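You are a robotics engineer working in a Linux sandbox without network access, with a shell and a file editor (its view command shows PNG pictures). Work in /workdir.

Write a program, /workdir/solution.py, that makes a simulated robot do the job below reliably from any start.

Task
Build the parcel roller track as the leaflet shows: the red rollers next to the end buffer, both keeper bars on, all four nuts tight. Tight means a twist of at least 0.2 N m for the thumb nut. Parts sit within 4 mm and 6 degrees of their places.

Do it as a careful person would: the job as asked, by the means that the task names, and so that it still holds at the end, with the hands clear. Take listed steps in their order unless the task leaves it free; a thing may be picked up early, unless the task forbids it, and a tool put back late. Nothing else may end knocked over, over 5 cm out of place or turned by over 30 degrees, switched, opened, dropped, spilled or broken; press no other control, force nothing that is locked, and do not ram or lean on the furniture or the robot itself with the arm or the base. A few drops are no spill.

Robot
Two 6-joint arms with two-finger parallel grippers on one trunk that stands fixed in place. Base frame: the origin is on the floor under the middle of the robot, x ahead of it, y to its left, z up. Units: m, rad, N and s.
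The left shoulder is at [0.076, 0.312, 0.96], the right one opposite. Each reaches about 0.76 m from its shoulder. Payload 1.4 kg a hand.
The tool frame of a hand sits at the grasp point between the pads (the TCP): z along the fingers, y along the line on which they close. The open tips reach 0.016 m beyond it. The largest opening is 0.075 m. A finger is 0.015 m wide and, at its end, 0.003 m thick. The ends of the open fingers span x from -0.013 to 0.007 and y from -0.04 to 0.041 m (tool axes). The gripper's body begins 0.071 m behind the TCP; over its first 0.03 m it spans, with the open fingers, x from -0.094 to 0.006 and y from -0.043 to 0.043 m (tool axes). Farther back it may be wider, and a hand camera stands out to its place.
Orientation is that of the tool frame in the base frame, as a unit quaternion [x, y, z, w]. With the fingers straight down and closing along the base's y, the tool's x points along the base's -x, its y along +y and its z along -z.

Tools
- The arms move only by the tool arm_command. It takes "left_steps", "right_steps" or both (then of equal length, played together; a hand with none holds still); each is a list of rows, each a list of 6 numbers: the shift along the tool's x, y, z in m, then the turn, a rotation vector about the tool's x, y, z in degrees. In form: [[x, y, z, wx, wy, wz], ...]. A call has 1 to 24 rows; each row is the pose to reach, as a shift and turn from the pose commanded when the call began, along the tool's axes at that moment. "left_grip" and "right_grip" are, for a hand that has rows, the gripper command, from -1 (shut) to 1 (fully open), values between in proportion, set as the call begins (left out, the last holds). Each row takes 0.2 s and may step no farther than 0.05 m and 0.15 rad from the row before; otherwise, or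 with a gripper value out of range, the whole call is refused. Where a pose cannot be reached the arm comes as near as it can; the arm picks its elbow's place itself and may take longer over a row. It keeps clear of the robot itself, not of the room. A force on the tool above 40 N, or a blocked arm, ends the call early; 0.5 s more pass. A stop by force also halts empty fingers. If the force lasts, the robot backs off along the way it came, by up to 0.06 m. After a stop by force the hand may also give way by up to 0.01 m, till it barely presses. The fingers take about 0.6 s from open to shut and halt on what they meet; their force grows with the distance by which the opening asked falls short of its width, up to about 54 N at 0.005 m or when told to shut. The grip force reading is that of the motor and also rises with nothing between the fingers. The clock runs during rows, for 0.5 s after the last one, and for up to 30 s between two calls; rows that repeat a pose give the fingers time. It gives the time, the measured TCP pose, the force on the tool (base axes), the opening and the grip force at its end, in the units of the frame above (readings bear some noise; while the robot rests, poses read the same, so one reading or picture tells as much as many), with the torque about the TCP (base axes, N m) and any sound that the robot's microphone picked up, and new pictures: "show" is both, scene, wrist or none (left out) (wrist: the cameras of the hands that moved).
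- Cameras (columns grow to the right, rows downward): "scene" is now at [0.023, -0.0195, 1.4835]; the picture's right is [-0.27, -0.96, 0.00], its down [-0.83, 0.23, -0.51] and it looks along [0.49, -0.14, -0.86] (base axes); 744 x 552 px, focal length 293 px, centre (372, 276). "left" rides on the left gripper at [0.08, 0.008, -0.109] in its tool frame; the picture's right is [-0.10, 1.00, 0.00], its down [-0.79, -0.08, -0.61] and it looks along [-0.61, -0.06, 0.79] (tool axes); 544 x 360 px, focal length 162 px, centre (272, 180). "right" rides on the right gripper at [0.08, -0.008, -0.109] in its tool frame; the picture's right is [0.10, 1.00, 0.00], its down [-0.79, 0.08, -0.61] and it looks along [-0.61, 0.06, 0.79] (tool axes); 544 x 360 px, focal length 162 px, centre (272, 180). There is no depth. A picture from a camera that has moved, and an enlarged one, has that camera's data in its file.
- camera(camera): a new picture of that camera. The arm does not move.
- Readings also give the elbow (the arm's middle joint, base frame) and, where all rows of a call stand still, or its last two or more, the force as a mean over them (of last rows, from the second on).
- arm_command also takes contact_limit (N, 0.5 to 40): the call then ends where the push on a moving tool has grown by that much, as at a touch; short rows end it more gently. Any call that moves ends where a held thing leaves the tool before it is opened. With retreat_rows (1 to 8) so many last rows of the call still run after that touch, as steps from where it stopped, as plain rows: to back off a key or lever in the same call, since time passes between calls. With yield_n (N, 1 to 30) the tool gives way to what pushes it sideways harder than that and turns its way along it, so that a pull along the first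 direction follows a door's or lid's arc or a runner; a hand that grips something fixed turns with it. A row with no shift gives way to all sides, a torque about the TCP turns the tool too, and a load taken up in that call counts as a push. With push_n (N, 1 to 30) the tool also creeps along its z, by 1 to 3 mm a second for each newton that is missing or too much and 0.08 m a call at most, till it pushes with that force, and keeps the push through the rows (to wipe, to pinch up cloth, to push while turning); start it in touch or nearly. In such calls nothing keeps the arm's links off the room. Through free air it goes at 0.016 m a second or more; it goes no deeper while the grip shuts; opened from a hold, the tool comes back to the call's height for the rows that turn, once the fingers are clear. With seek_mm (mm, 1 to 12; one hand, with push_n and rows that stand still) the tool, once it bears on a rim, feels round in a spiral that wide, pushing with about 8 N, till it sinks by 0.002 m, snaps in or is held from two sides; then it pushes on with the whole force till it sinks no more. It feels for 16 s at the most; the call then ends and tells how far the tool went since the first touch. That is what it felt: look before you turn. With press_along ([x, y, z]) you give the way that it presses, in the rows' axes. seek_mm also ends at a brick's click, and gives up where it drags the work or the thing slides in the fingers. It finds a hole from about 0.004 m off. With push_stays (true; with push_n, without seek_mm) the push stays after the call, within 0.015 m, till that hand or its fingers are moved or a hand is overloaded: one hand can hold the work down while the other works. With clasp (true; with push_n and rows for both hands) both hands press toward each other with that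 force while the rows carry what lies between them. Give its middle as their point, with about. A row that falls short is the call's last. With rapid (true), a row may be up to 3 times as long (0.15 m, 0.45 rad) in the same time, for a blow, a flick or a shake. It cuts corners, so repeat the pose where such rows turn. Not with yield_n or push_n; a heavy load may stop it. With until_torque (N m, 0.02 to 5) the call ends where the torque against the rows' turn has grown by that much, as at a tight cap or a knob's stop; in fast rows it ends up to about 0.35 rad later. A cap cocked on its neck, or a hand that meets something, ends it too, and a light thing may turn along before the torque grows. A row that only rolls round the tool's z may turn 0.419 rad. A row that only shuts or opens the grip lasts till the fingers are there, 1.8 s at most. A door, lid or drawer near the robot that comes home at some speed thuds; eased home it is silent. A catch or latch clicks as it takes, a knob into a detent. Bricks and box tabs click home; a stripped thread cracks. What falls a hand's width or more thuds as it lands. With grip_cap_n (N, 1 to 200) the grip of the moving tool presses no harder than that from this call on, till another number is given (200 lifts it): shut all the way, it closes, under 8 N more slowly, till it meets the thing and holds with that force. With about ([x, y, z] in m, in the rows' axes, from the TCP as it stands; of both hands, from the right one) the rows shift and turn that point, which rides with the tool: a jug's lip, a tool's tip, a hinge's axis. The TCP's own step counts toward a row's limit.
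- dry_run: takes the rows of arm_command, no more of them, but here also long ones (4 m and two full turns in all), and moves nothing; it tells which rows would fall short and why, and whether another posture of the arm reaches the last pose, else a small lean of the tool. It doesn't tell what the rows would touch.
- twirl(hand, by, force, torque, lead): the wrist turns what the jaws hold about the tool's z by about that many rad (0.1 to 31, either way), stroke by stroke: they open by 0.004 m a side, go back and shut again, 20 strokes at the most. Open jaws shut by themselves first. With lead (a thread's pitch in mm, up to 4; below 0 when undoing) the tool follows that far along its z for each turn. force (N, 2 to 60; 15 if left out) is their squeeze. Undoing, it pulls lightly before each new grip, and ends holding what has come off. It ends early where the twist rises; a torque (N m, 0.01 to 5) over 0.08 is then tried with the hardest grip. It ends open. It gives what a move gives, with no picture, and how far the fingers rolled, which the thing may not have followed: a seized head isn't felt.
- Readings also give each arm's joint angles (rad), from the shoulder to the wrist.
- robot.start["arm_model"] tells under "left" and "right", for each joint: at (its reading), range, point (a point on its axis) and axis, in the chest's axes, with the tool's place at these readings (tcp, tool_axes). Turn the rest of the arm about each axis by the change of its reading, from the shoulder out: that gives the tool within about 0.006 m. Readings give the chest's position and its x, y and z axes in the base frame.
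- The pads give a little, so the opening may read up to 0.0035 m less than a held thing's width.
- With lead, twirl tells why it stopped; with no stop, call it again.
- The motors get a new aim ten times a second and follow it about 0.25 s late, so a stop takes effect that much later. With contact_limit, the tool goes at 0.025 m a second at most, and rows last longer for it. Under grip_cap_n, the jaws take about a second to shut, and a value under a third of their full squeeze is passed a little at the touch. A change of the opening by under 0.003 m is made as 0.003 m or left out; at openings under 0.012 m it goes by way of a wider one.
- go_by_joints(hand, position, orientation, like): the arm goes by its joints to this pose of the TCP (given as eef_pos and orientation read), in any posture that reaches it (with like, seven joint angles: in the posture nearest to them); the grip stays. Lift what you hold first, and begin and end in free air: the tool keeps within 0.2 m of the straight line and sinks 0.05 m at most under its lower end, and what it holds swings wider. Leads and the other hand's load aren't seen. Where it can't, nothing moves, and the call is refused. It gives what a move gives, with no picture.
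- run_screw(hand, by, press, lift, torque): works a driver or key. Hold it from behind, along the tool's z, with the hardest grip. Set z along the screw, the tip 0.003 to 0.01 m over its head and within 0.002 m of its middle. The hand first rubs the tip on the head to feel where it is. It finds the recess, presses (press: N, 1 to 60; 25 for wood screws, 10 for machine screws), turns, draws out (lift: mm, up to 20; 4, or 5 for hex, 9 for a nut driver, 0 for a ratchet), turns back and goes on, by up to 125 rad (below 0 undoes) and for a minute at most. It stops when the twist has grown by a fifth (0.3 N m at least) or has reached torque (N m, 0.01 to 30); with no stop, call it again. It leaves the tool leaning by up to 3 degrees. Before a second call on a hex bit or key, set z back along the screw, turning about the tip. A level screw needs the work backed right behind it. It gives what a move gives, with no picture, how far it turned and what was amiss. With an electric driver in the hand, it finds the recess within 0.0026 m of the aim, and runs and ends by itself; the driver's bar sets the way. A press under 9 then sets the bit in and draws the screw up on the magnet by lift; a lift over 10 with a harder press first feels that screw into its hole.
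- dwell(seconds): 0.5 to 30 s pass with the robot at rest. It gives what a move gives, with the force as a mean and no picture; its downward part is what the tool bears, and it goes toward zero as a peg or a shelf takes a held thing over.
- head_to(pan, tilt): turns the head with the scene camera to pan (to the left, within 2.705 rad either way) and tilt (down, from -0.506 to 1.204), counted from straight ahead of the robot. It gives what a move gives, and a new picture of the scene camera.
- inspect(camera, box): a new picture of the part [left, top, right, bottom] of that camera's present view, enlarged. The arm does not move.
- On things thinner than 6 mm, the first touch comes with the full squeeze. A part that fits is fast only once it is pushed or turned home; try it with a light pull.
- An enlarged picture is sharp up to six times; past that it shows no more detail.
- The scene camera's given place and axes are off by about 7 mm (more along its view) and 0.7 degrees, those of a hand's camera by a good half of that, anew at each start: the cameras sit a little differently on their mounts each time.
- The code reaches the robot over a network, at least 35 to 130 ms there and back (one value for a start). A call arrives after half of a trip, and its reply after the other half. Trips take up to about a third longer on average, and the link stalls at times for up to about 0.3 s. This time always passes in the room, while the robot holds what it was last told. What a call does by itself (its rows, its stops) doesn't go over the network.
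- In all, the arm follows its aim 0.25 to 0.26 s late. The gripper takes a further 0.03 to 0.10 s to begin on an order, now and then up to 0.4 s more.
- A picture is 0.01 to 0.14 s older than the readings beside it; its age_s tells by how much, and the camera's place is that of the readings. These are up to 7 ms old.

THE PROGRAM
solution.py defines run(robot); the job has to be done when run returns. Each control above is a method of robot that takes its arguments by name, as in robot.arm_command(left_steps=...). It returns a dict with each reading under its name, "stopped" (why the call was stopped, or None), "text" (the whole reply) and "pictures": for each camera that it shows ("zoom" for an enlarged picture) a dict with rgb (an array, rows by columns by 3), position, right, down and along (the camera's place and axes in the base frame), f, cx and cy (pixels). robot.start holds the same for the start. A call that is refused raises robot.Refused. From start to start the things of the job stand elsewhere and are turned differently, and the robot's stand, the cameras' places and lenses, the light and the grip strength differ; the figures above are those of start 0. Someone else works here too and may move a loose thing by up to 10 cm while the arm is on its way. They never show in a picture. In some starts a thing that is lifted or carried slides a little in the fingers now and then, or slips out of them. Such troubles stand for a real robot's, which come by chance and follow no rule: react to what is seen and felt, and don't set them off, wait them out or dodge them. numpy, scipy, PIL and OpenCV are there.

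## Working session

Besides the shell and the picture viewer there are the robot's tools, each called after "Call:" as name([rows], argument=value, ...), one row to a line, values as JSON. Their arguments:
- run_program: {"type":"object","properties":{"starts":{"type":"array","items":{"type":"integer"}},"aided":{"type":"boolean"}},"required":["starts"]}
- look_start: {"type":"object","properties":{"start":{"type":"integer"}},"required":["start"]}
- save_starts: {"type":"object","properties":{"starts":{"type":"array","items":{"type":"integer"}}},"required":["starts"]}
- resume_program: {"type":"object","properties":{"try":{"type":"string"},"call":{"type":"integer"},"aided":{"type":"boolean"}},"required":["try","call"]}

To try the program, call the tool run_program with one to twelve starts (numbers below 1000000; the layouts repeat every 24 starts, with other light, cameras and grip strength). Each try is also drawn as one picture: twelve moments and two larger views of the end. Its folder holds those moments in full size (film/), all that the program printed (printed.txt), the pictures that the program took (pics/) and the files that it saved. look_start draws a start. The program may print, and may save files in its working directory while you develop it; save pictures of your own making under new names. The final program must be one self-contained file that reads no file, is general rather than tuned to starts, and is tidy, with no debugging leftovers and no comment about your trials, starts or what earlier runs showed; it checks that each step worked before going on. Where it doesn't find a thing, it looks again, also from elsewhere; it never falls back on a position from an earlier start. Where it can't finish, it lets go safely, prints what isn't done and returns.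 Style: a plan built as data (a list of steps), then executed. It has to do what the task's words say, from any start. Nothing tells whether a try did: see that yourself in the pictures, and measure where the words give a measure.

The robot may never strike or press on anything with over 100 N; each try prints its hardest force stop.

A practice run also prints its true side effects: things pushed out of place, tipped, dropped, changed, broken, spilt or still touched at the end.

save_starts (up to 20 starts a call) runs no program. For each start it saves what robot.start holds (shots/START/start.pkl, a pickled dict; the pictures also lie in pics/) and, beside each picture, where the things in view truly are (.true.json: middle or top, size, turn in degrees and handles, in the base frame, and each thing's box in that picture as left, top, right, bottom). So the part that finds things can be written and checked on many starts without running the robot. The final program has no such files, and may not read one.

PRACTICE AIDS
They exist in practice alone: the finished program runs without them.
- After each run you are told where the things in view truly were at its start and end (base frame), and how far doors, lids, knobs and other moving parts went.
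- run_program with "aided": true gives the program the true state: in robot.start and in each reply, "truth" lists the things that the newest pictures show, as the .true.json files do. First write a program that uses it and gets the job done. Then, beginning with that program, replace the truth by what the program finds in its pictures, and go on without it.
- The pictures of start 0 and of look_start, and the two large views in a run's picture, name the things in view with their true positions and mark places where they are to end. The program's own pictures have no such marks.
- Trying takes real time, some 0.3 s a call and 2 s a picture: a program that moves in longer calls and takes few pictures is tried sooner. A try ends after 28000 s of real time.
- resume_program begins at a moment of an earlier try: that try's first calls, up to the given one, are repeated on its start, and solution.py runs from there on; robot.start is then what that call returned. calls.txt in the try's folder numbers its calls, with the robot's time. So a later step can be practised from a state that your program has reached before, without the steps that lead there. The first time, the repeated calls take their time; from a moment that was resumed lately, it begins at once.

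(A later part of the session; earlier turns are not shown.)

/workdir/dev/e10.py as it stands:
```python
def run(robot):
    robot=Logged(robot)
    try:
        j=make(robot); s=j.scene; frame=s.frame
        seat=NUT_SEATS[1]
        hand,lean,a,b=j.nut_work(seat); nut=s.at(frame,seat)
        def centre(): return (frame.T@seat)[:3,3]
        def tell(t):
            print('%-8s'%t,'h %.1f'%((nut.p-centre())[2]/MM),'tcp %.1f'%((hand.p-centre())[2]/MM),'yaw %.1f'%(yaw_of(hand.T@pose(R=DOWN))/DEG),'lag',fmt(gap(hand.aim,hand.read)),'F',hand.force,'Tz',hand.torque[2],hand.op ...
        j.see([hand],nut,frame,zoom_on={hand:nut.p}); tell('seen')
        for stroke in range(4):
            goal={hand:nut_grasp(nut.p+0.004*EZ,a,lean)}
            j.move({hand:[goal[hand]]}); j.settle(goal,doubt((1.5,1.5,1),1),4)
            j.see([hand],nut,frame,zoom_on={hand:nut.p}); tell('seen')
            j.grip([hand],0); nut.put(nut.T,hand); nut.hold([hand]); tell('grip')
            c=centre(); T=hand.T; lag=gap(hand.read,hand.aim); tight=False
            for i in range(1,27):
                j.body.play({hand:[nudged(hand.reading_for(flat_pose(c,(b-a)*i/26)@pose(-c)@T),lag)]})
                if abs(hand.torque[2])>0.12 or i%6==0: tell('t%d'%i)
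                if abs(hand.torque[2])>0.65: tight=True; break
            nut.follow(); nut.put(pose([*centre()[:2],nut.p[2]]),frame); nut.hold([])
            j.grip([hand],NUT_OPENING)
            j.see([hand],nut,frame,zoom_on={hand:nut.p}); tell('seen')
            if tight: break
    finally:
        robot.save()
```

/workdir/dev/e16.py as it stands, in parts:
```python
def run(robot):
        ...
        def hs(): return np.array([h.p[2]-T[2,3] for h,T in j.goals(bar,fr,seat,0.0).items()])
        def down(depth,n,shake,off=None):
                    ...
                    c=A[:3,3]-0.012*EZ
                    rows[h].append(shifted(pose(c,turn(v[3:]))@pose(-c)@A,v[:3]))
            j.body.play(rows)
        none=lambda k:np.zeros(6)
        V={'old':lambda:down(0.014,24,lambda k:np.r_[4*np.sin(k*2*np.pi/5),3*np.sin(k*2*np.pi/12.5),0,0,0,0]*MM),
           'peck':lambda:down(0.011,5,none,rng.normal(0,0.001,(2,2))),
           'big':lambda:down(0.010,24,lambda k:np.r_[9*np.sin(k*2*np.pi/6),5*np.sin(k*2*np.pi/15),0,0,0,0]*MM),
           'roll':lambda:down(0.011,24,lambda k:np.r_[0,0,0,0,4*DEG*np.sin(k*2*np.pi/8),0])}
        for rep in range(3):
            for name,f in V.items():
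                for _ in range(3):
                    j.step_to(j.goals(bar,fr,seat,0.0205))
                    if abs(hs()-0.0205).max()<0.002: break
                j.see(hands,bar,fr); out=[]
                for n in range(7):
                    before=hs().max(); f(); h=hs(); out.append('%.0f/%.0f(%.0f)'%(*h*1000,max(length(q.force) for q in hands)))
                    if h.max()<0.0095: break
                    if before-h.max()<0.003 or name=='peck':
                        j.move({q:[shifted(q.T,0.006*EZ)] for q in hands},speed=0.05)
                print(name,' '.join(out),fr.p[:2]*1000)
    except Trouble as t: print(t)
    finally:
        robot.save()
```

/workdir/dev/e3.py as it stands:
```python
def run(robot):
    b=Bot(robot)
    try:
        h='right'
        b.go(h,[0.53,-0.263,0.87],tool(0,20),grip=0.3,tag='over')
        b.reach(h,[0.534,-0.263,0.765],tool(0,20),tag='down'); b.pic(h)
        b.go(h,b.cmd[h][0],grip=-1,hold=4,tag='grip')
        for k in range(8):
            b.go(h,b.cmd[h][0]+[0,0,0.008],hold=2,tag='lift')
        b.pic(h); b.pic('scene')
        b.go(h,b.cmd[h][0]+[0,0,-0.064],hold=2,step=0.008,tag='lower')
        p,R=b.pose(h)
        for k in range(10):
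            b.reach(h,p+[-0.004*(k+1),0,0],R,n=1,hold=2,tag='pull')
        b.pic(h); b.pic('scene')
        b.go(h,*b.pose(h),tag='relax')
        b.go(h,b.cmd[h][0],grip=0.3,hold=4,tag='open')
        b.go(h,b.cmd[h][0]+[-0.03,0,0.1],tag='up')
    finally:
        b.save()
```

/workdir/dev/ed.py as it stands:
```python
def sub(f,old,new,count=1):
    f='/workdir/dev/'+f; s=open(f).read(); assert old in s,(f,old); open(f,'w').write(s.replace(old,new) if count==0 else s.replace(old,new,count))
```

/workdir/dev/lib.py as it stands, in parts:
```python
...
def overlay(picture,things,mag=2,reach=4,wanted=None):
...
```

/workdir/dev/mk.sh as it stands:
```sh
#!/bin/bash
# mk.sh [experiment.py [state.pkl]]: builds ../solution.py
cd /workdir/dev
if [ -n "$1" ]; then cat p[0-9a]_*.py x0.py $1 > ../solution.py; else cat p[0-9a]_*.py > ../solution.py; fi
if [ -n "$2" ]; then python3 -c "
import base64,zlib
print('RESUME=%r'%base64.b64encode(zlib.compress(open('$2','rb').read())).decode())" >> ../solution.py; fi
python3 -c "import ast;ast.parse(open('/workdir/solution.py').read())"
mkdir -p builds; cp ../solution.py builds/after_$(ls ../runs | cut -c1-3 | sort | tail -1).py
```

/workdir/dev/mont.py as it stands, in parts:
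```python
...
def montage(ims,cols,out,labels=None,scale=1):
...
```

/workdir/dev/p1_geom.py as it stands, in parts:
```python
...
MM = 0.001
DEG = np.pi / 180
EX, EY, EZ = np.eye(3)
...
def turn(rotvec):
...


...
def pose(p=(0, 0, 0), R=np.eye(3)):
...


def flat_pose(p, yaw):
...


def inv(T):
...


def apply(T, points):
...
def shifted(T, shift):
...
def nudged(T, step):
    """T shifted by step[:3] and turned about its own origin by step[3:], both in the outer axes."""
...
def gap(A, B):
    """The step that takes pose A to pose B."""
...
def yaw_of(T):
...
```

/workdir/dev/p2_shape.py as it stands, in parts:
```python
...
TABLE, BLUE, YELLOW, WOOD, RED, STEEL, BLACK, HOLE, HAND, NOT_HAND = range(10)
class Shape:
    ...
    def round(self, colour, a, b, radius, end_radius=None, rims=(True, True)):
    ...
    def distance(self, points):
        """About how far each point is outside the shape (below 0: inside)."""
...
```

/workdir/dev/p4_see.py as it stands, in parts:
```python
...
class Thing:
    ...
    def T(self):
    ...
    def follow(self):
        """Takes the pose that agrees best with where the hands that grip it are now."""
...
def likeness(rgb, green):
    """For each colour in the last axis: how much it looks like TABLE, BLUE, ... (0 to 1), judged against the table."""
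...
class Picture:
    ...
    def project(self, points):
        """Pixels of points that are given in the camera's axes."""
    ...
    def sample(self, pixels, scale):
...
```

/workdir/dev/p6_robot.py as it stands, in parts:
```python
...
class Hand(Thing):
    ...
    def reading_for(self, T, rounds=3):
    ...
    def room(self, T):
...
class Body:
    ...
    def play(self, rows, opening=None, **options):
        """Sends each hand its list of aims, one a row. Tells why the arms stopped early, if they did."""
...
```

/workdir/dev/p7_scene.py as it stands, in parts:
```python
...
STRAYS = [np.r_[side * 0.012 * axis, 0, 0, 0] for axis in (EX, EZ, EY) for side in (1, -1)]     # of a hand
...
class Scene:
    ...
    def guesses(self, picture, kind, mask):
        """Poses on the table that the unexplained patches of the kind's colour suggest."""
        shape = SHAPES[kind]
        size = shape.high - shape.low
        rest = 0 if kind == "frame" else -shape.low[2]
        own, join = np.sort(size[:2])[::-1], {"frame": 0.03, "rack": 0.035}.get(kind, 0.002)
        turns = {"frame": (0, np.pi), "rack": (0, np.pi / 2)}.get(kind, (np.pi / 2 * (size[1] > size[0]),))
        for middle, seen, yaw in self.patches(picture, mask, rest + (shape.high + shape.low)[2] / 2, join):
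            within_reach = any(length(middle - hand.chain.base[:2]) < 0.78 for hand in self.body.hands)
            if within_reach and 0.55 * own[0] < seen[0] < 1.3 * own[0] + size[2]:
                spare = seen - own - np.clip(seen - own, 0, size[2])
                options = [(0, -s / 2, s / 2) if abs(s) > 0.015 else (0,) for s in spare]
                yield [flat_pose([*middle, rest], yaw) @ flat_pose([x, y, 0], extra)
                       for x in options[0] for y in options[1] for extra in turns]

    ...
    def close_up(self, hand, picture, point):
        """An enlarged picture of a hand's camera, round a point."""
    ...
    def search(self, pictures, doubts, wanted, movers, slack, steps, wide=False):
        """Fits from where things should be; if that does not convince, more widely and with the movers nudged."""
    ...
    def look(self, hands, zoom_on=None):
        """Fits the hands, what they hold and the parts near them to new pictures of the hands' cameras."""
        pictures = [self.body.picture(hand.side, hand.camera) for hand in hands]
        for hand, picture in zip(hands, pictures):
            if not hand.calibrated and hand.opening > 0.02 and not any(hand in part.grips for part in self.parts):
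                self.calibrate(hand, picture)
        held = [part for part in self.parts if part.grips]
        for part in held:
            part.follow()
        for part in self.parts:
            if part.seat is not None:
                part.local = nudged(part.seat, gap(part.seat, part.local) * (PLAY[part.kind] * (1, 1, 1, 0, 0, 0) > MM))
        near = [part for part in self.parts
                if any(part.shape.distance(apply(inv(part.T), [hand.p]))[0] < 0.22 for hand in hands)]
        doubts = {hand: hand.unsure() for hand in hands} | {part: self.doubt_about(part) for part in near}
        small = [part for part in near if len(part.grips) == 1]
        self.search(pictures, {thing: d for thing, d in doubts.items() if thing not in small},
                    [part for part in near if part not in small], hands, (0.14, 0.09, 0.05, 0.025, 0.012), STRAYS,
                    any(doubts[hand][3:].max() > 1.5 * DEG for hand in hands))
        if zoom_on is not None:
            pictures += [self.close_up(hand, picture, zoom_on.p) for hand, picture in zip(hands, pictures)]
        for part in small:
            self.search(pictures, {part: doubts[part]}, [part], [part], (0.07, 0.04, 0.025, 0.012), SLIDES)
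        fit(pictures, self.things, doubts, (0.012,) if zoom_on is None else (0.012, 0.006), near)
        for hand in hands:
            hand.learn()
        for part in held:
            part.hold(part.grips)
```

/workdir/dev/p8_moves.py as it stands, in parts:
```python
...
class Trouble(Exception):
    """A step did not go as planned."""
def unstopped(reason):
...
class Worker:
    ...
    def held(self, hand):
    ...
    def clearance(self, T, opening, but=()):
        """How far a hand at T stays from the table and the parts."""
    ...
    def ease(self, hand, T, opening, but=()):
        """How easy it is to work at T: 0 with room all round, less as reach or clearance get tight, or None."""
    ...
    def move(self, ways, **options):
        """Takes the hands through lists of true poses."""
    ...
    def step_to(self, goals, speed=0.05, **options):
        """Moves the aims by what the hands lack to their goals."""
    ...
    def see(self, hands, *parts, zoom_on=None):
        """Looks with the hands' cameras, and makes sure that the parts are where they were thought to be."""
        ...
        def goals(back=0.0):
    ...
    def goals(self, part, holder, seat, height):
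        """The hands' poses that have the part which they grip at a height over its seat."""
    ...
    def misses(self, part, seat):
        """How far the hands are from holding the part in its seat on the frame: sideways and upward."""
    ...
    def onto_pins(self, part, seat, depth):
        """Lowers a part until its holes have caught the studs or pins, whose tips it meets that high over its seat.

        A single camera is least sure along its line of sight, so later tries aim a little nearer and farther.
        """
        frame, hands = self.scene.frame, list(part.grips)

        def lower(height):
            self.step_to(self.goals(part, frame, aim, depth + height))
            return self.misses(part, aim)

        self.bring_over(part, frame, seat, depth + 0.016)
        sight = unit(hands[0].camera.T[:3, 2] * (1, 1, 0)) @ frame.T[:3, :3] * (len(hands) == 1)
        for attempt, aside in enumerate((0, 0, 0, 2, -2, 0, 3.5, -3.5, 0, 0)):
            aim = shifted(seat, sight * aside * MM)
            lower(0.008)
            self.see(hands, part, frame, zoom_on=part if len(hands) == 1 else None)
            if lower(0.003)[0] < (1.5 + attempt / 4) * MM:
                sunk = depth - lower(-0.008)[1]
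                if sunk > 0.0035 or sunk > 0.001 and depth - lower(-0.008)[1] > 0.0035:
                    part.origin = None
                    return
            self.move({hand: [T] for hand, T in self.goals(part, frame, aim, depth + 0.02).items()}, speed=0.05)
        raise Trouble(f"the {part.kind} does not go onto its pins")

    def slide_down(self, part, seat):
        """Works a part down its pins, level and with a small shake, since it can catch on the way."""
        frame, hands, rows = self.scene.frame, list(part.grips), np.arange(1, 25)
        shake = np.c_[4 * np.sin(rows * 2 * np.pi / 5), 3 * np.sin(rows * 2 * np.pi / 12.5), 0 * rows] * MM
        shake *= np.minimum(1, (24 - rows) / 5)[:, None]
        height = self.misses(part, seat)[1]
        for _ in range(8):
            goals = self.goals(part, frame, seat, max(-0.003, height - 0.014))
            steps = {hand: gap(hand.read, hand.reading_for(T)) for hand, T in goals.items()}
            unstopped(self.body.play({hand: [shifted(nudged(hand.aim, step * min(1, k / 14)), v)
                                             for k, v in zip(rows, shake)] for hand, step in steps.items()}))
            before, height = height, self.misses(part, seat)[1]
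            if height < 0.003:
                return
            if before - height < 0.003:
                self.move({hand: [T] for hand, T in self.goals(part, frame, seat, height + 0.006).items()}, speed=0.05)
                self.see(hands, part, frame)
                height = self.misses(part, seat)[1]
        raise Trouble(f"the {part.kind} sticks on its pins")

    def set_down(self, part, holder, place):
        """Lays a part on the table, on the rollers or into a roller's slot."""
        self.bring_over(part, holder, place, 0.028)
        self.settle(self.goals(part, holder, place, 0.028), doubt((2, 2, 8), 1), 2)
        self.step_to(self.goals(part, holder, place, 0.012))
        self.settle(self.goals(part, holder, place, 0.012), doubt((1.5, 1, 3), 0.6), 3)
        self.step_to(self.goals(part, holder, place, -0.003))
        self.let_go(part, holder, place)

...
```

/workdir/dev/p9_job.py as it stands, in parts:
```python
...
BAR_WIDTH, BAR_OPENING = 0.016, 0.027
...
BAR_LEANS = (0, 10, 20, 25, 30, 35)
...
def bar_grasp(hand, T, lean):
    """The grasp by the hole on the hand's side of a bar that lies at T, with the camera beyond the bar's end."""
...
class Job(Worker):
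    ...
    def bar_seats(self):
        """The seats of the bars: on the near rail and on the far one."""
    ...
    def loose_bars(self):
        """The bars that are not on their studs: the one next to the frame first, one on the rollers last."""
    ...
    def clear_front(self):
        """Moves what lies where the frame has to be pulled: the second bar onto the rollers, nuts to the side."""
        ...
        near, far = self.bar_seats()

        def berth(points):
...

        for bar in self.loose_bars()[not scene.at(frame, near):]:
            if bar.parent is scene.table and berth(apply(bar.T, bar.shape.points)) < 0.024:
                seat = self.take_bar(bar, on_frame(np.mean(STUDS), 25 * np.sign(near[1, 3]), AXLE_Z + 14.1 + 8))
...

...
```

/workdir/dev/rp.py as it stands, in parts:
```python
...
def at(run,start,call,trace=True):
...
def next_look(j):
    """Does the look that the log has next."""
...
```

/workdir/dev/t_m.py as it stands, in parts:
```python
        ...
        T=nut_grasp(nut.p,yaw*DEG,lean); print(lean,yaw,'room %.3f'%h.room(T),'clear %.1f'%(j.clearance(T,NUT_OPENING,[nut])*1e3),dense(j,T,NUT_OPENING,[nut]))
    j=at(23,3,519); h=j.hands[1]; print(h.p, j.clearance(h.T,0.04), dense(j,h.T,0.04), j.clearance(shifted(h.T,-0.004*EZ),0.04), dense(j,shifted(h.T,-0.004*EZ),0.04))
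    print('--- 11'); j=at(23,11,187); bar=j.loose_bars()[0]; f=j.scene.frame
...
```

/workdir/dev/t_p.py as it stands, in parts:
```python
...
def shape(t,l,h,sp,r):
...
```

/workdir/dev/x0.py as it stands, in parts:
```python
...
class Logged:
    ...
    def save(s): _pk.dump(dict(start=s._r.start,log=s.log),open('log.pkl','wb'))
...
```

```bash
cd /workdir/dev && export OMP_NUM_THREADS=1 OPENBLAS_NUM_THREADS=1 && python3 - <<'EOF'
s=open('e16.py').read()
a=s.index("        V={"); b=s.index("        for rep in")
s=s[:a]+"""        def sh(ax,px,ay,py): return lambda k:np.r_[ax*np.sin(k*2*np.pi/px),ay*np.sin(k*2*np.pi/py),0,0,0,0]*MM
        V={'A':lambda:down(0.010,24,sh(9,6,5,15)),'B':lambda:down(0.010,24,sh(8,8,8,5)),'C':lambda:down(0.008,24,sh(11,5,9,8))}
"""+s[b:]
s=s.replace("""                for _ in range(3):
                    j.step_to(j.goals(bar,fr,seat,0.0205))
                    if abs(hs()-0.0205).max()<0.002: break
""","""                for k in range(8):
                    h=hs()
                    if h.min()>0.017: break
                    j.body.move({q:[shifted(q.aim,EZ*0.5*np.clip(0.020-z,0,0.008))] for q,z in zip(hands,h)},speed=0.03)
""").replace("range(3):\n            for name","range(4):\n            for name").replace("out=[]\n","out=['[%.0f %.0f]'%tuple(hs()*1000)]\n").replace("0.006*EZ","0.004*EZ")
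open('e16.py','w').write(s)
EOF
./mk.sh e16.py /tmp/states/24_28_261.pkl
```

```text
(no output)
```

Call:
resume_program(try="024_start28", call=261)

```text
start 28: the program ran to its end; ended at 578 s after 116 calls; force stops 0; side effects: keeper is still touched; picture: runs/026_start28/film.png
truly, at the start (base frame, m): steel roller middle [0.643, 0.319, 0.765], turned -93.0 degrees; steel roller middle [0.641, 0.274, 0.765], turned -93.0 degrees; steel roller middle [0.637, 0.184, 0.765], turned -93.0 degrees; steel roller middle [0.538, -0.397, 0.765], turned -96.0 degrees; steel roller middle [0.529, -0.486, 0.765], turned -96.0 degrees; steel roller middle [0.524, -0.531, 0.765], turned -96.0 degrees; brake roller middle [0.639, 0.229, 0.765], turned -93.0 degrees; brake roller middle [0.533, -0.442, 0.765], turned -96.0 degrees; keeper bar middle [0.367, -0.095, 0.748], turned -88.0 degrees; keeper bar middle [0.42, -0.109, 0.748], turned -90.0 degrees; end buffer middle [0.654, -0.372, 0.765], turned -175.0 degrees; thumb nut middle [0.446, 0.14, 0.749], turned 135.0 degrees; thumb nut middle [0.438, 0.247, 0.749], turned -96.0 degrees; thumb nut middle [0.376, -0.339, 0.749], turned -1.0 degrees; thumb nut middle [0.395, -0.449, 0.749], turned -5.0 degrees; roller rest middle [0.531, -0.463, 0.754], turned -96.0 degrees
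truly, at the end (base frame, m): steel roller middle [0.475, -0.031, 0.78], turned -90.0 degrees; steel roller middle [0.475, 0.014, 0.78], turned -90.0 degrees; steel roller middle [0.475, 0.059, 0.78], turned -90.0 degrees; steel roller middle [0.475, -0.165, 0.78], turned -90.0 degrees; steel roller middle [0.475, -0.076, 0.78], turned -90.0 degrees; steel roller middle [0.475, -0.121, 0.78], turned -90.0 degrees; brake roller middle [0.475, -0.211, 0.78], turned -90.0 degrees; brake roller middle [0.474, -0.255, 0.78], turned -90.0 degrees; keeper bar middle [0.549, -0.098, 0.813], turned -90.0 degrees; keeper bar middle [0.398, -0.098, 0.793], turned -90.0 degrees; end buffer middle [0.654, -0.372, 0.765], turned -175.0 degrees; thumb nut middle [0.446, 0.14, 0.749], turned 135.0 degrees; thumb nut middle [0.438, 0.247, 0.749], turned -96.0 degrees; thumb nut middle [0.346, -0.334, 0.749], turned 0.0 degrees; thumb nut middle [0.395, -0.449, 0.749], turned -5.0 degrees; roller rest middle [0.528, -0.463, 0.754], turned -95.0 degrees
A [21 24] 15/17(4) 14/17(4) 8/9(7) [ 467.6409 -117.8779]
B [17 14] 17/15(4) 9/9(5) [ 467.6006 -117.7823]
C [18 18] 15/10(2) 6/4(2) [ 467.6125 -117.6214]
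A [20 17] 16/18(9) 9/10(4) 2/1(3) [ 467.6733 -117.6185]
B [19 17] 16/18(6) 14/11(6) 14/5(6) 14/8(7) 13/5(7) 14/7(13) 1/2(10) [ 467.7422 -117.5946]
C [19 19] 15/15(6) 5/7(6) [ 467.7835 -117.6724]
A [18 18] 16/16(3) 8/7(3) [ 467.9581 -117.5238]
B [19 15] 14/16(6) 6/6(5) [ 467.9643 -117.6292]
C [18 18] 16/13(5) 6/6(5) [ 467.9617 -117.5023]
A [17 18] 15/15(4) 14/11(8) 14/11(8) 14/11(5) 14/8(11) 7/6(8) [ 468.0477 -117.4565]
the bar is not where it was (16 of 48 edge points)
```

```bash
cd /workdir/dev && export OMP_NUM_THREADS=1 OPENBLAS_NUM_THREADS=1 && grep look ../runs/026_start28/trace.txt | cut -c1-260; MAG=1.5 python3 rp.py 24:28:277 2>&1 | cut -c1-250
```

```text
 263    0.0   look l[ -0.2  -1.2   0.5  -0.1   0.1  -0.2] r[  0.4  -0.7   0.2  -0.0   0.1  -0.0] frame 364/406 rack 0/0 rack 71/72 bar 34/65[ -0.6  -0.2   0.6   0.3  -0.0  -0.3] bar 199/220
 274  372.0   look l[ -0.2  -0.2  -0.1   0.1  -0.2  -0.2] r[  1.1   0.2  -0.5   0.1  -0.2  -0.1] frame 364/406 rack 6/6 rack 80/82 bar 34/63[  1.5   0.4   1.1   0.2   0.6  -0.5] bar 201/222
 283  387.6   look l[  0.1   0.0   0.1  -0.1   0.0  -0.0] r[ -0.2  -0.4  -0.2   0.1   0.1   0.0] frame 366/406 rack 0/0 rack 81/82 bar 26/57[  2.0   1.8   1.7  -0.6   0.9  -0.3] bar 199/221
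 292  403.2   look l[ -0.3   0.0   0.1  -0.0   0.0   0.1] r[  0.5  -0.3  -0.3  -0.0  -0.0  -0.0] frame 360/403 rack 0/0 rack 80/80 bar 19/53[  1.4   0.1   1.8  -0.1   0.7   0.1] bar 198/218
 305  426.7   look l[ -0.1  -0.3  -0.2  -0.1  -0.1  -0.0] r[  0.3   0.2  -0.1  -0.0  -0.1   0.0] frame 351/401 rack 2/2 rack 80/81 bar 21/49[  1.4  -0.1   1.7   0.3   0.6  -0.2] bar 198/218
 324  474.1   look l[  0.3   0.7   0.5  -0.0   0.0   0.0] r[ -0.1   1.5   0.3  -0.0   0.0   0.1] frame 359/410 rack 3/3 rack 84/86 bar 27/52[  1.0   0.4   0.9   0.1   0.6   0.1] bar 195/214
 332  488.9   look l[ -0.1  -0.5  -0.2   0.1  -0.1   0.1] r[  0.2  -1.4  -0.1   0.1   0.0  -0.2] frame 356/405 rack 9/9 rack 83/84 bar 23/48[  0.0  -0.3  -1.2   0.2  -0.2  -0.1] bar 194/215
 341  504.5   look l[  0.3   0.9  -0.4   0.1   0.1  -0.1] r[ -0.7   0.7   0.3  -0.1   0.0   0.1] frame 352/402 rack 4/4 rack 81/83 bar 19/48[  1.6  -0.1   2.4  -0.3   1.0   0.1] bar 189/214
 350  520.1   look l[ -0.3  -1.0   0.2   0.0  -0.0  -0.0] r[  0.3  -0.3   0.4  -0.0   0.0  -0.0] frame 360/401 rack 10/10 rack 82/83 bar 19/48[ -0.6  -0.0   0.4  -0.0  -0.0  -0.1] bar 188/211
 359  535.9   look l[ -0.1  -0.1  -0.2  -0.1   0.1   0.1] r[  0.2   0.2  -0.2   0.0   0.1  -0.0] frame 345/390 rack 10/10 rack 83/86 bar 17/47[  0.5   0.2   1.3  -0.3   0.3   0.1] bar 185/210
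 377  577.9   look l[  0.3   0.4   0.0   0.1   0.0   0.0] r[  0.5  -0.2  -0.6  -0.1  -0.0   0.0] frame 333/376 rack 5/5 rack 89/90 bar 16/48[  2.4   0.8   2.3  -0.3   1.2  -0.1] bar 188/214
 279    0.0   look l[  0.2   0.5   0.2   0.1   0.0   0.0] r[ -0.0  -0.4   0.1   0.1  -0.0  -0.1] frame 369/409 rack 4/4 rack 76/77 bar 27/58[  2.8   0.4   2.3  -0.2   1.3  -0.2] bar 200/225
```

View /tmp/m.png

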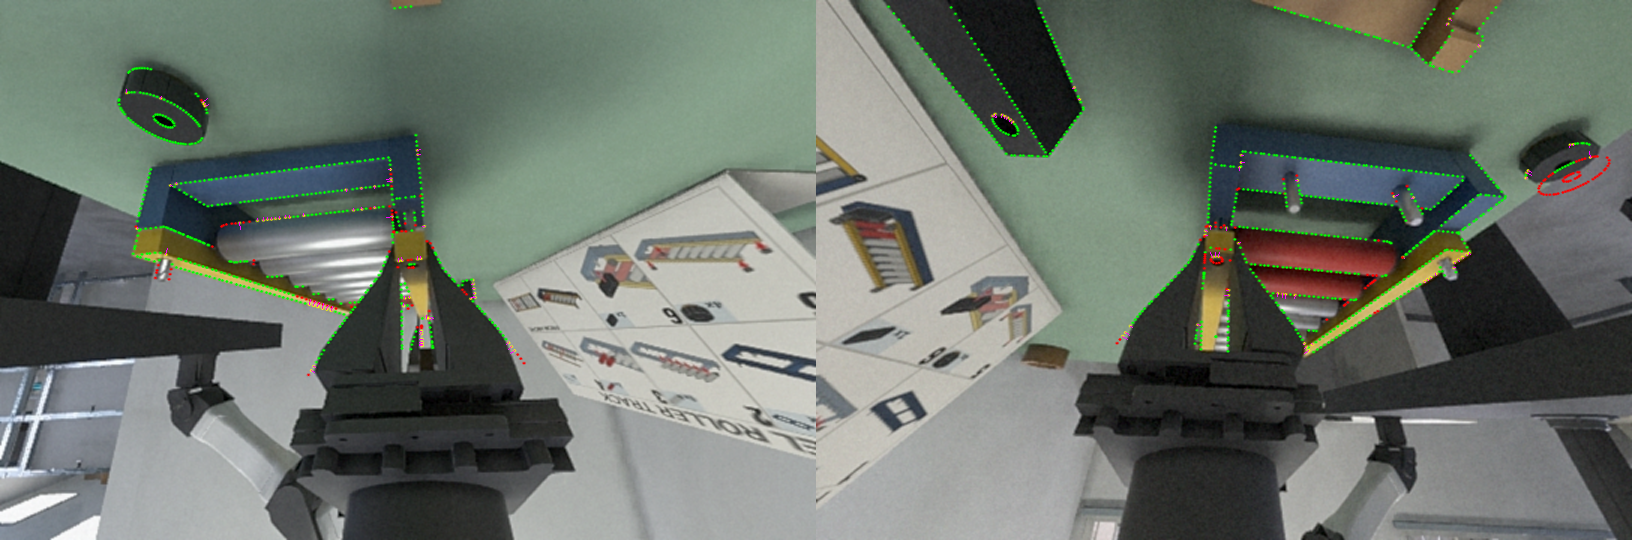

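```bash
cd /workdir/dev && export OMP_NUM_THREADS=1 OPENBLAS_NUM_THREADS=1 && awk '$1>=208 && $1<=236' ../runs/024_start27/trace.txt | cut -c1-330; cat > t_r.py <<'EOF'
from rp import *
j=at(24,27,235,False); s=j.scene; fr=s.frame
bar=j.loose_bars()[0]; print(bar.p,yaw_of(bar.T)/DEG,fr.p)
seat=j.bar_seats()[1]; seat = seat @ flat_pose((0, 0, 0), np.pi * (bar.T[:3, 0] @ fr.T[:3, 0] < 0))
print('gap',fr.shape.distance(apply(inv(fr.T)@bar.T,bar.shape.points)).min())
for tip in (0,8,-8,16,-16,24,-24,32,-32):
    roll = pose(R=turn(EX * tip * DEG)); opening = BAR_OPENING + BAR_WIDTH * abs(np.sin(tip * DEG))
    for hand in j.hands:
        print(tip,hand.side[0],' '.join('%d:%.0f/%.1f/%s'%(lean,1000*hand.room(bar.T@roll@bar_grasp(hand,bar.T,lean)),1000*j.clearance(bar.T@roll@bar_grasp(hand,bar.T,lean),opening,[bar]),j.ease(hand,fr.T@seat@bar_grasp(hand,bar.T,lean),BAR_OPENING,[bar]) is not None) for lean in BAR_LEANS))
EOF
python3 t_r.py
```

```text
 208  279.7   look l[  0.1  -0.1  -0.6   0.1  -0.0  -0.0] r[  0.4   0.1  -0.4   0.0   0.0  -0.1] frame 399/483 rack 155/159 rack 0/0 bar 80/86 bar 181/184
 208  279.7 MARK draw the frame within reach
 208  279.7   pull needed 0.060
 208  279.7 take bar(0.459 -0.090 0.792 90) left tilt 20 right tilt 20
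 211  282.6   look l[ -0.8  -0.2   1.7   0.2   0.0  -0.0] r[ -0.6   0.7   0.2  -0.4  -0.0   0.1] frame 470/535 rack 157/163 rack 0/0 bar 96/111 bar 234/236
 213  286.1   taken [  0.1   0.0   0.5  -0.3   0.3   0.1] 0.0157 [ -0.3  -0.0   0.6   0.1   0.0   0.0] 0.0157
 225  301.2   let go bar [ -0.1  -1.8  -0.6  -0.4   0.0  -0.2] F [-2.1  1.2 -0.2] [ -0.2   1.9  -0.1   0.3  -0.3  -0.3] F [-2.   1.2  0.5]
 229  303.5   look l[  0.5   0.6  -0.8  -0.0   0.0   0.0] r[ -0.7  -1.0  -0.1  -0.1   0.0  -0.3] frame 481/547 rack 116/126 rack 1/1 bar 115/126 bar 158/210
 229  303.5 MARK far keeper bar
 229  303.5 TROUBLE the hands do not reach a keeper bar or its place
 229  303.5 MARK free hands
 235  312.8 survey missing ['nut'] frame(0.474 -0.103 0.740 -89) rack(0.553 0.222 0.740 94) rack(0.547 -0.474 0.740 98) bar(0.355 -0.101 0.748 88) buffer(0.685 -0.256 0.765 138) nut(0.340 -0.446 0.749 121) nut(0.408 0.247 0.749 31) nut(0.351 0.157 0.749 6) | load ste red ste ste ste ste red ste bar
 235  312.8 TROUBLE the hands do not reach a keeper bar or its place
 235  312.8 MARK free hands
 236  312.8 survey missing ['nut'] frame(0.474 -0.103 0.740 -89) rack(0.553 0.222 0.740 94) rack(0.547 -0.474 0.740 98) bar(0.355 -0.101 0.748 88) buffer(0.685 -0.256 0.765 138) nut(0.340 -0.446 0.749 121) nut(0.408 0.247 0.749 31) nut(0.351 0.157 0.749 6) | load ste red ste ste ste ste red ste bar
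 236  312.8 TROUBLE the hands do not reach a keeper bar or its place
 236  312.8 MARK free hands
[ 0.355  -0.1012  0.7478] 88.27319496913054 [ 0.4739 -0.1031  0.7398]
gap 0.019508126537786538
0 l 0:132/-3.9/False 10:157/-4.2/False 20:180/-4.2/False 25:176/-4.3/True 30:168/-4.3/True 35:160/-4.3/True
0 r 0:106/4.0/True 10:89/3.1/True 20:70/2.7/True 25:60/2.8/True 30:50/2.9/True 35:38/3.2/True
8 l 0:104/-6.0/False 10:127/-7.6/False 20:149/-7.2/False 25:159/-7.4/True 30:168/-7.6/True 35:154/-6.9/True
8 r 0:103/-2.5/True 10:88/-0.5/True 20:71/0.4/True 25:61/0.4/True 30:52/0.5/True 35:41/0.8/True
-8 l 0:159/1.6/False 10:180/0.7/False 20:159/-0.4/False 25:151/-0.3/True 30:142/0.4/True 35:135/0.2/True
-8 r 0:109/1.6/True 10:90/0.7/True 20:70/0.4/True 25:59/0.4/True 30:47/0.5/True 35:34/0.8/True
16 l 0:76/-5.6/False 10:97/-7.0/False 20:118/-6.5/False 25:127/-7.7/True 30:137/-6.5/True 35:145/-7.0/True
16 r 0:100/-6.6/True 10:86/-7.1/True 20:71/-5.9/True 25:63/-5.3/True 30:54/-4.1/True 35:45/-3.9/True
-16 l 0:182/-0.9/False 10:157/-1.8/False 20:136/-2.2/False 25:127/-2.1/True 30:119/-2.0/True 35:113/-1.7/True
-16 r 0:89/-0.9/True 10:83/-1.8/True 20:70/-2.2/True 25:58/-2.1/True 30:45/-2.0/True 35:31/-1.7/True
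24 l 0:42/-7.9/False 10:65/-8.0/False 20:87/-7.9/False 25:96/-7.9/True 30:105/-7.9/True 35:114/-7.8/True
24 r 0:85/-5.6/True 10:84/-6.9/True 20:71/-6.2/True 25:64/-5.3/True 30:56/-5.2/True 35:48/-5.3/True
-24 l 0:161/-3.6/False 10:136/-4.4/False 20:115/-4.8/False 25:106/-4.7/True 30:98/-4.6/True 35:92/-4.4/True
-24 r 0:65/-3.6/True 10:59/-4.4/True 20:59/-4.8/True 25:57/-4.7/True 30:43/-4.6/True 35:28/-4.4/True
32 l 0:-1/-13.0/False 10:25/-11.5/False 20:48/-13.4/False 25:59/-11.5/True 30:69/-11.5/True 35:80/-9.7/True
32 r 0:53/-8.4/True 10:52/-7.7/True 20:50/-7.8/True 25:48/-7.5/True 30:46/-7.7/True 35:42/-7.8/True
-32 l 0:144/-6.3/False 10:118/-7.0/False 20:97/-7.3/False 25:88/-7.3/True 30:81/-7.2/True 35:75/-7.0/True
-32 r 0:44/-6.3/True 10:36/-7.0/True 20:36/-7.3/True 25:39/-7.3/True 30:42/-7.2/True 35:25/-7.0/True
```

```bash
cd /workdir && ls runs/024_start35/film | head -20; python3 -c "
from PIL import Image
im=Image.open('runs/024_start35/film.png'); print(im.size); w,h=im.size; im.crop((0,int(h*0.55),w,h)).save('/tmp/m.png')"; grep "pull needed" runs/024_start35/trace.txt
```

```text
00_0s.png
01_43s.png
02_80s.png
03_139s.png
04_200s.png
05_315s.png
06_437s.png
07_637s.png
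08_750s.png
09_933s.png
10_1091s.png
11_1339s.png
(1280, 1000)
 164  221.2   pull needed 0.090
 203  270.2   pull needed 0.090
 235  312.8   pull needed 0.095
```

View /tmp/m.png

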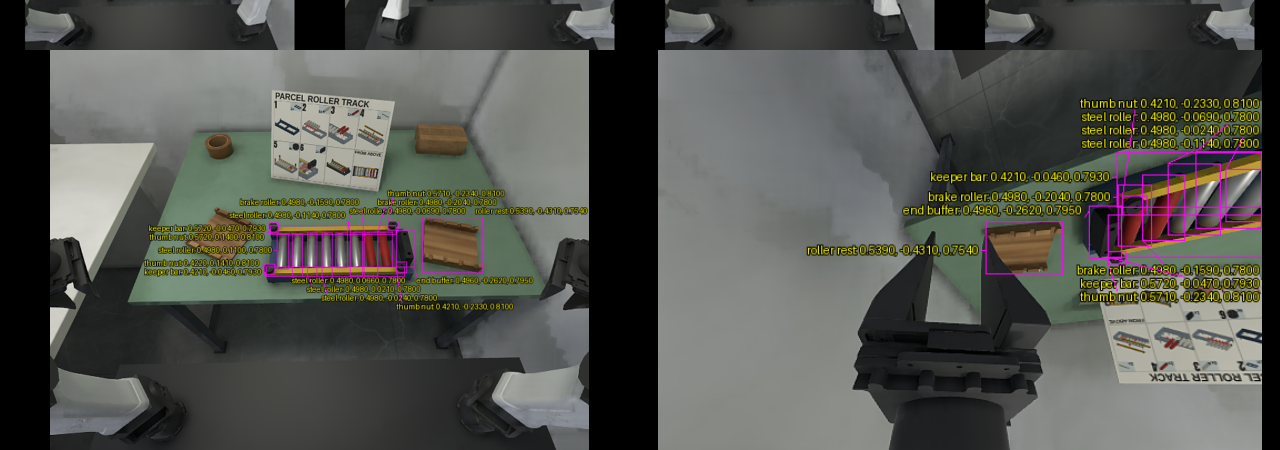

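```bash
cd /workdir/dev && export OMP_NUM_THREADS=1 OPENBLAS_NUM_THREADS=1 && cat > /tmp/e.py <<'EOF'
from ed import sub
sub('p8_moves.py',"""            self.see(hands, part, frame, zoom_on=part if len(hands) == 1 else None)
            if lower(0.003)[0] < (1.5 + attempt / 4) * MM:
                sunk = depth - lower(-0.008)[1]
                if sunk > 0.0035 or sunk > 0.001 and depth - lower(-0.008)[1] > 0.0035:
""","""            self.see(hands, part, frame, zoom_on=part)
            if lower(0.003)[0] < (1.5 + attempt / 4) * MM:
                sunk = depth - lower(-0.008)[1]
                if sunk > 0.0055 or sunk > 0.001 and depth - lower(-0.009)[1] > 0.0055:
""")
s=open('p8_moves.py').read()
a=s.index("    def slide_down("); b=s.index("    def set_down(")
s=s[:a]+'''    def slide_down(self, part, seat):
        """Works a part down its pins, level and with a shake. Where it catches, it is eased up and shaken wider."""
        hands, rows = list(part.grips), np.arange(1, 25)
        shake = np.c_[11 * np.sin(rows * 2 * np.pi / 5), 9 * np.sin(rows * 2 * np.pi / 8), 0 * rows] * MM
        shake *= np.minimum(1, (24 - rows) / 4)[:, None]
        height, caught = self.misses(part, seat)[1], False
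        for _ in range(14):
            sink, width = (0.008, 1.0) if caught else (0.012, 0.4)
            goals = self.goals(part, self.scene.frame, seat, max(-0.003, height - sink))
            steps = {hand: gap(hand.read, hand.reading_for(T)) for hand, T in goals.items()}
            unstopped(self.body.play({hand: [shifted(nudged(hand.aim, step * min(1, k / 14)), width * v)
                                             for k, v in zip(rows, shake)] for hand, step in steps.items()}))
            before, height = height, self.misses(part, seat)[1]
            if height < 0.003:
                return
            caught = height > 0.012 or before - height < 0.003
            if before - height < 0.003:
                self.move({hand: [shifted(hand.T, 0.004 * EZ)] for hand in hands}, speed=0.05)
                height = self.misses(part, seat)[1]
        raise Trouble(f"the {part.kind} sticks on its pins")

'''+s[b:]
open('p8_moves.py','w').write(s)
sub('p7_scene.py',"""        small = [part for part in near if len(part.grips) == 1]
        self.search(pictures, {thing: d for thing, d in doubts.items() if thing not in small},
                    [part for part in near if part not in small], hands, (0.14, 0.09, 0.05, 0.025, 0.012), STRAYS,
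                    any(doubts[hand][3:].max() > 1.5 * DEG for hand in hands))
        if zoom_on is not None:
            pictures += [self.close_up(hand, picture, zoom_on.p) for hand, picture in zip(hands, pictures)]
        for part in small:
            self.search(""","""        self.search(pictures, {thing: d for thing, d in doubts.items() if thing not in held},
                    [part for part in near if part not in held], hands, (0.14, 0.09, 0.05, 0.025, 0.012), STRAYS,
                    any(doubts[hand][3:].max() > 1.5 * DEG for hand in hands))
        if zoom_on is not None:
            pictures += [self.close_up(hand, picture, hand.p if hands[1:] else zoom_on.p)
                         for hand, picture in zip(hands, pictures)]
        for part in held:
            part.follow()
            self.search(""")
sub('p9_job.py',"bar.shape.points)) < 0.024","bar.shape.points)) < 0.036")
sub('p7_scene.py',"hand.chain.base[:2]) < 0.78","hand.chain.base[:2]) < 0.73")
EOF
PYTHONPATH=. python3 /tmp/e.py; cat reg.py | head -40; cat t_survey.py
```

```text
"""reg.py RUN:START[:kind] ...: repeats the logged looks with the present code; tells where the result differs."""
from looks import *
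def main(spec):
    run,s,*kind=spec.split(':'); run,s=int(run),int(s); sh=[]; n=0; t=0
    for o in looks(run,s):
        if o['kind']!='look': continue
        j=job_from(o['before'],run,s,o['call']); hands=[j.hands[i] for i in o['hands']]
        if kind and not any(p.kind==kind[0] and p.grips for p in j.scene.parts): continue
        before=[p.local for p in j.scene.parts]; t0=_time.time()
        j.scene.look(hands,None if o['zoom'] is None else j.scene.parts[o['zoom']]); t+=_time.time()-t0; n+=1
        old=job_from(o['after'],run,s,o['end']); txt=''
        for i in o['hands']:
            g=gap(inv(old.scene.frame.T)@old.hands[i].T,inv(j.scene.frame.T)@j.hands[i].T)
            if length(g[:3])>0.002 and length(j.hands[i].p-j.scene.frame.p)<0.26: txt+=' hand ['+fmt(g)+']'
        for p,q,b in zip(j.scene.parts,old.scene.parts,before):
            if p.grips or p.kind=='frame' and p.sought>30 or p.local is not b and min(length(p.p-h.p) for h in hands)<0.06:
                sh.append((p.kind+'*'*bool(p.grips),q.share,p.share))
                if p.share<0.55 or p.grips and (length(gap(q.local,p.local)[:3])>0.0015 or kind): txt+=' %s %d/%d (was %d/%d) [%s]'%(p.kind+'*'*bool(p.grips),p.seen,p.sought,q.seen,q.sought,fmt(gap(b,p.local)))
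        if txt: print(s,o['call'],txt)
    print(spec,'%.2f s a look'%(t/max(n,1)),' '.join('%s %.2f>%.2f'%(k,*np.mean([x[1:] for x in sh if x[0]==k],0)) for k in sorted({x[0] for x in sh})))
from rp import _time
for spec in sys.argv[1:]: main(spec)
from lib import *
import time,sys
ims=[]
for s in map(int,sys.argv[1:]):
    L=loads(7,s); b=Body(type('R',(),{'start':L['start']}))
    for h in b.hands: h.note(L['log'][1]['reply'])
    shot=L['log'][2]['reply']['pictures']['zoom']; sc=Scene(b)
    sc.eye=Thing('camera',told_pose(shot)); pic=Picture(shot,sc.eye,table_colour(shot['rgb']))
    t=time.time(); sc.find_all(pic); t=time.time()-t
    truth=L['log'][1]['reply']['truth']; truth=truth['things'] if isinstance(truth,dict) else truth
    names={'steel':'steel roller','red':'brake roller','bar':'keeper bar','buffer':'end buffer','nut':'thumb nut'}
    err=[min(length(np.array(x['centre'][:2])-p.p[:2]) for x in truth if x['name']==names[p.kind]) for p in sc.parts if p.kind in names and any(x['name']==names[p.kind] for x in truth)]
    print(s,'%.1fs'%t,{k:len(sc.all(k)) for k in KIT if len(sc.all(k))!=KIT[k]},'z %.4f'%sc.table.p[2],'frame',sc.frame.p[:2],'%.1f'%(yaw_of(sc.frame.T)/DEG),'err %.1f..%.1f'%(min(err)*1e3,max(err)*1e3),' '.join('%s %.2f/%.2f'%(p.kind[:3],p.score,p.share) for p in sc.parts if hasattr(p,'score')))
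    ims.append(overlay(pic,sc.things,mag=1))
montage(ims[:4],2,'/tmp/m.png')
```

```bash
cd /workdir/dev && export OMP_NUM_THREADS=1 OPENBLAS_NUM_THREADS=1 && python3 t_survey.py 0 1 2 3 4 5 6 7 8 9 10 11 && python3 looks.py 24 28 33 && python3 reg.py 24:28:bar | cut -c1-200
```

```text
0 1.6s {} z 0.7393 frame [ 0.5438 -0.1145] -89.9 err 7.4..11.2 
1 1.8s {} z 0.7395 frame [ 0.5332 -0.044 ] -90.1 err 17.6..19.7 
2 1.9s {} z 0.7402 frame [ 0.5232 -0.0522] -90.2 err 14.8..16.1 
3 1.7s {} z 0.7398 frame [ 0.5472 -0.1084] -90.2 err 10.9..14.5 
4 1.7s {} z 0.7394 frame [ 0.5424 -0.1334] -90.1 err 21.6..25.0 
5 1.8s {} z 0.7398 frame [ 0.5345 -0.1042] -89.6 err 5.9..9.0 
6 1.6s {} z 0.7392 frame [ 0.5441 -0.0574] -89.5 err 6.7..13.2 
7 1.7s {} z 0.7393 frame [ 0.5434 -0.1166] -89.9 err 8.3..10.8 
8 1.8s {} z 0.7399 frame [ 0.525  -0.1695] -90.1 err 10.9..14.6 
9 1.7s {} z 0.7393 frame [ 0.544  -0.1967] -90.2 err 17.0..19.4 
10 1.6s {} z 0.7395 frame [0.5386 0.0031] -90.0 err 14.5..17.5 
11 1.8s {} z 0.7401 frame [ 0.5899 -0.051 ] -90.6 err 10.0..15.7 
24 28 116
24 33 105
28 170  bar* 78/98 (was 77/97) [ -1.7   1.6   0.1   0.3  -0.5  -0.5]
28 203  bar* 68/83 (was 68/82) [ -0.3  -0.1   2.4  -0.2   0.0   0.1]
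28 206  bar* 71/83 (was 70/81) [ -0.2  -0.1  -0.3   0.4  -0.1  -0.0]
28 213  bar* 69/87 (was 66/84) [ -0.7   0.0  -1.7   0.3  -0.9   0.0]
28 218  bar* 69/84 (was 71/84) [ -0.1  -0.4   5.2   0.2   1.5   0.1]
28 254  bar* 40/73 (was 43/76) [ -1.6   1.3  -0.5  -0.2  -0.2  -0.3]
28 257  bar* 33/67 (was 36/68) [  0.2   0.2  -0.4   0.1  -0.0  -0.0]
28 264  bar* 39/67 (was 39/67) [  0.4  -0.1   0.7   0.3   0.2  -0.5]
28 268  bar* 31/59 (was 30/59) [  1.5   0.7   0.5   0.3   0.5  -0.5]
28 272  bar* 33/61 (was 36/63) [ -0.4   0.2  -0.2  -0.1  -0.2   0.2]
28 277  bar* 30/60 (was 27/58) [  2.4   0.0   3.1  -0.1   0.9   0.0]
28 281  bar* 30/49 (was 27/53) [  0.8  -0.3   1.4   0.8   0.3  -0.3]
28 300  bar* 20/29 (was 27/57) [ -0.8   2.0  -6.5  -0.4   6.4  -0.0]
28 304  bar* 40/63 (was 36/63) [ -2.1   1.4  -2.2  -0.1  -1.1  -0.3]
28 309  bar* 36/63 (was 37/63) [ -4.5   0.6  -5.6  -0.6  -2.4  -0.1]
28 315  bar* 25/40 (was 28/47) [  3.7   0.7  -1.3   0.2   1.2  -0.7]
28 319  bar* 29/49 (was 29/50) [ -0.2   0.7  -0.5  -0.1  -0.2  -0.2]
24:28:bar 0.90 s a look bar* 0.63>0.65 frame 0.88>0.87
```

```bash
cd /workdir/dev && export OMP_NUM_THREADS=1 OPENBLAS_NUM_THREADS=1 && cat > t_r.py <<'EOF'
from rp import *
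ims=[]
for c in (250-2,254,257):
    j=at(24,28,c,False); next_look(j)
    for p in j.shots: ims.append(overlay(p,j.scene.things,mag=5,wanted=[t for t in j.scene.things if t.kind!='hand'])[5*125:5*215,5*215:5*330])
montage([ims[k] for k in (0,2,4,1,3,5)],3,'/tmp/m.png')
EOF
python3 t_r.py
```

```text
(no output)
```

View /tmp/m.png

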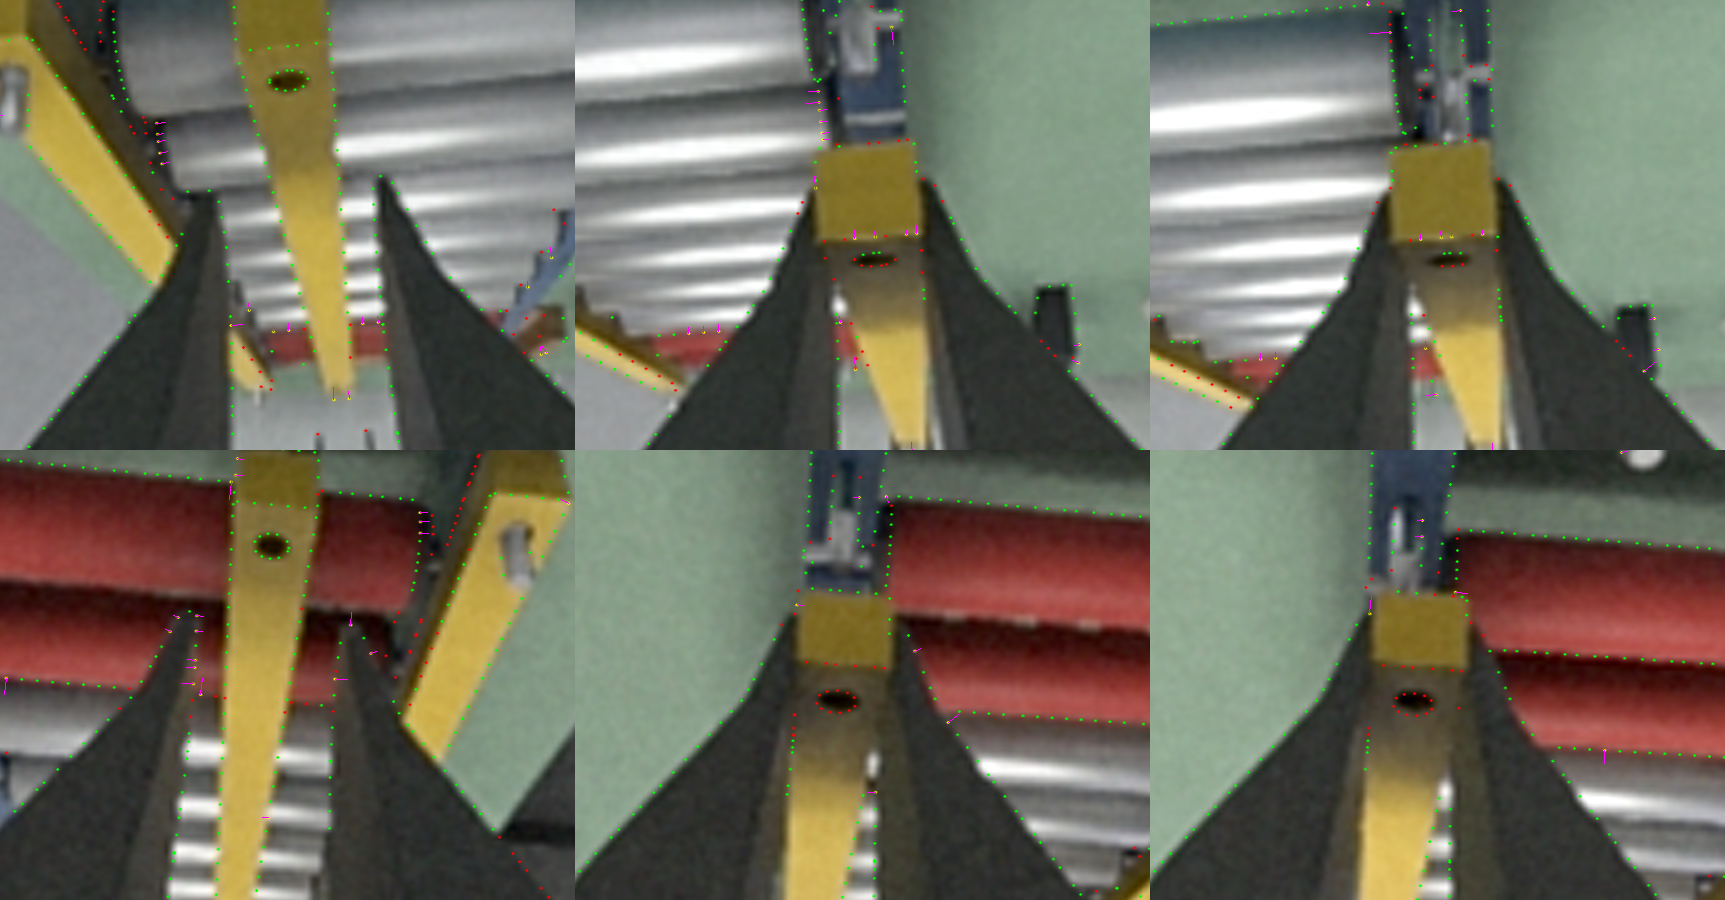

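```bash
cd /workdir/dev && export OMP_NUM_THREADS=1 OPENBLAS_NUM_THREADS=1 && cat > t_r.py <<'EOF'
from rp import *
j=at(24,28,257,False); next_look(j); bar=j.held(j.hands[0])
for p in j.shots:
    end=np.sign((inv(bar.T)@p.camera.T)[0,3])
    for pt in [(198,0,0),(194,0,8),(187,5.5,8),(178,0,8),(160,0,8),(120,0,8),(60,0,8)]:
        px=p.project(apply(inv(p.camera.T)@bar.T,np.array(pt)*(end,1,1)*MM)); c=p.sample(px[None,None],1)[0,0]
        l=np.log((c+4)/(p.green+4)); print(pt,c.round(),'a %.2f b %.2f l %.2f'%(l[0]-l[1],l[2]-l[1],l.mean()),likeness(c,p.green)[[YELLOW,WOOD,BLACK,HOLE]].round(2))
EOF
python3 t_r.py
```

```text
(198, 0, 0) [108.  92.  25.] a 0.35 b -1.04 l -0.58 [1. 0. 0. 1.]
(194, 0, 8) [65. 57. 33.] a 0.33 b -0.35 l -0.82 [0.33 0.67 0.67 1.  ]
(187, 5.5, 8) [53. 48. 36.] a 0.29 b -0.11 l -0.91 [0. 1. 1. 1.]
(178, 0, 8) [75. 67. 47.] a 0.30 b -0.19 l -0.61 [0. 1. 1. 1.]
(160, 0, 8) [99. 86. 52.] a 0.33 b -0.34 l -0.42 [0.2  0.8  0.49 1.  ]
(120, 0, 8) [201. 169.  69.] a 0.37 b -0.71 l 0.12 [1.  0.  0.  0.2]
(60, 0, 8) [214. 179.  74.] a 0.37 b -0.70 l 0.18 [1.   0.   0.   0.05]
(198, 0, 0) [107.  86.  21.] a 0.38 b -1.11 l -0.61 [1. 0. 0. 1.]
(194, 0, 8) [62. 54. 39.] a 0.31 b -0.12 l -0.75 [0. 1. 1. 1.]
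(187, 5.5, 8) [57. 50. 37.] a 0.29 b -0.12 l -0.82 [0. 1. 1. 1.]
(178, 0, 8) [69. 62. 44.] a 0.28 b -0.15 l -0.64 [0. 1. 1. 1.]
(160, 0, 8) [118.  98.  48.] a 0.35 b -0.50 l -0.29 [0.98 0.02 0.01 1.  ]
(120, 0, 8) [217. 180.  76.] a 0.36 b -0.67 l 0.24 [1. 0. 0. 0.]
(60, 0, 8) [218. 180.  78.] a 0.37 b -0.64 l 0.26 [1. 0. 0. 0.]
```

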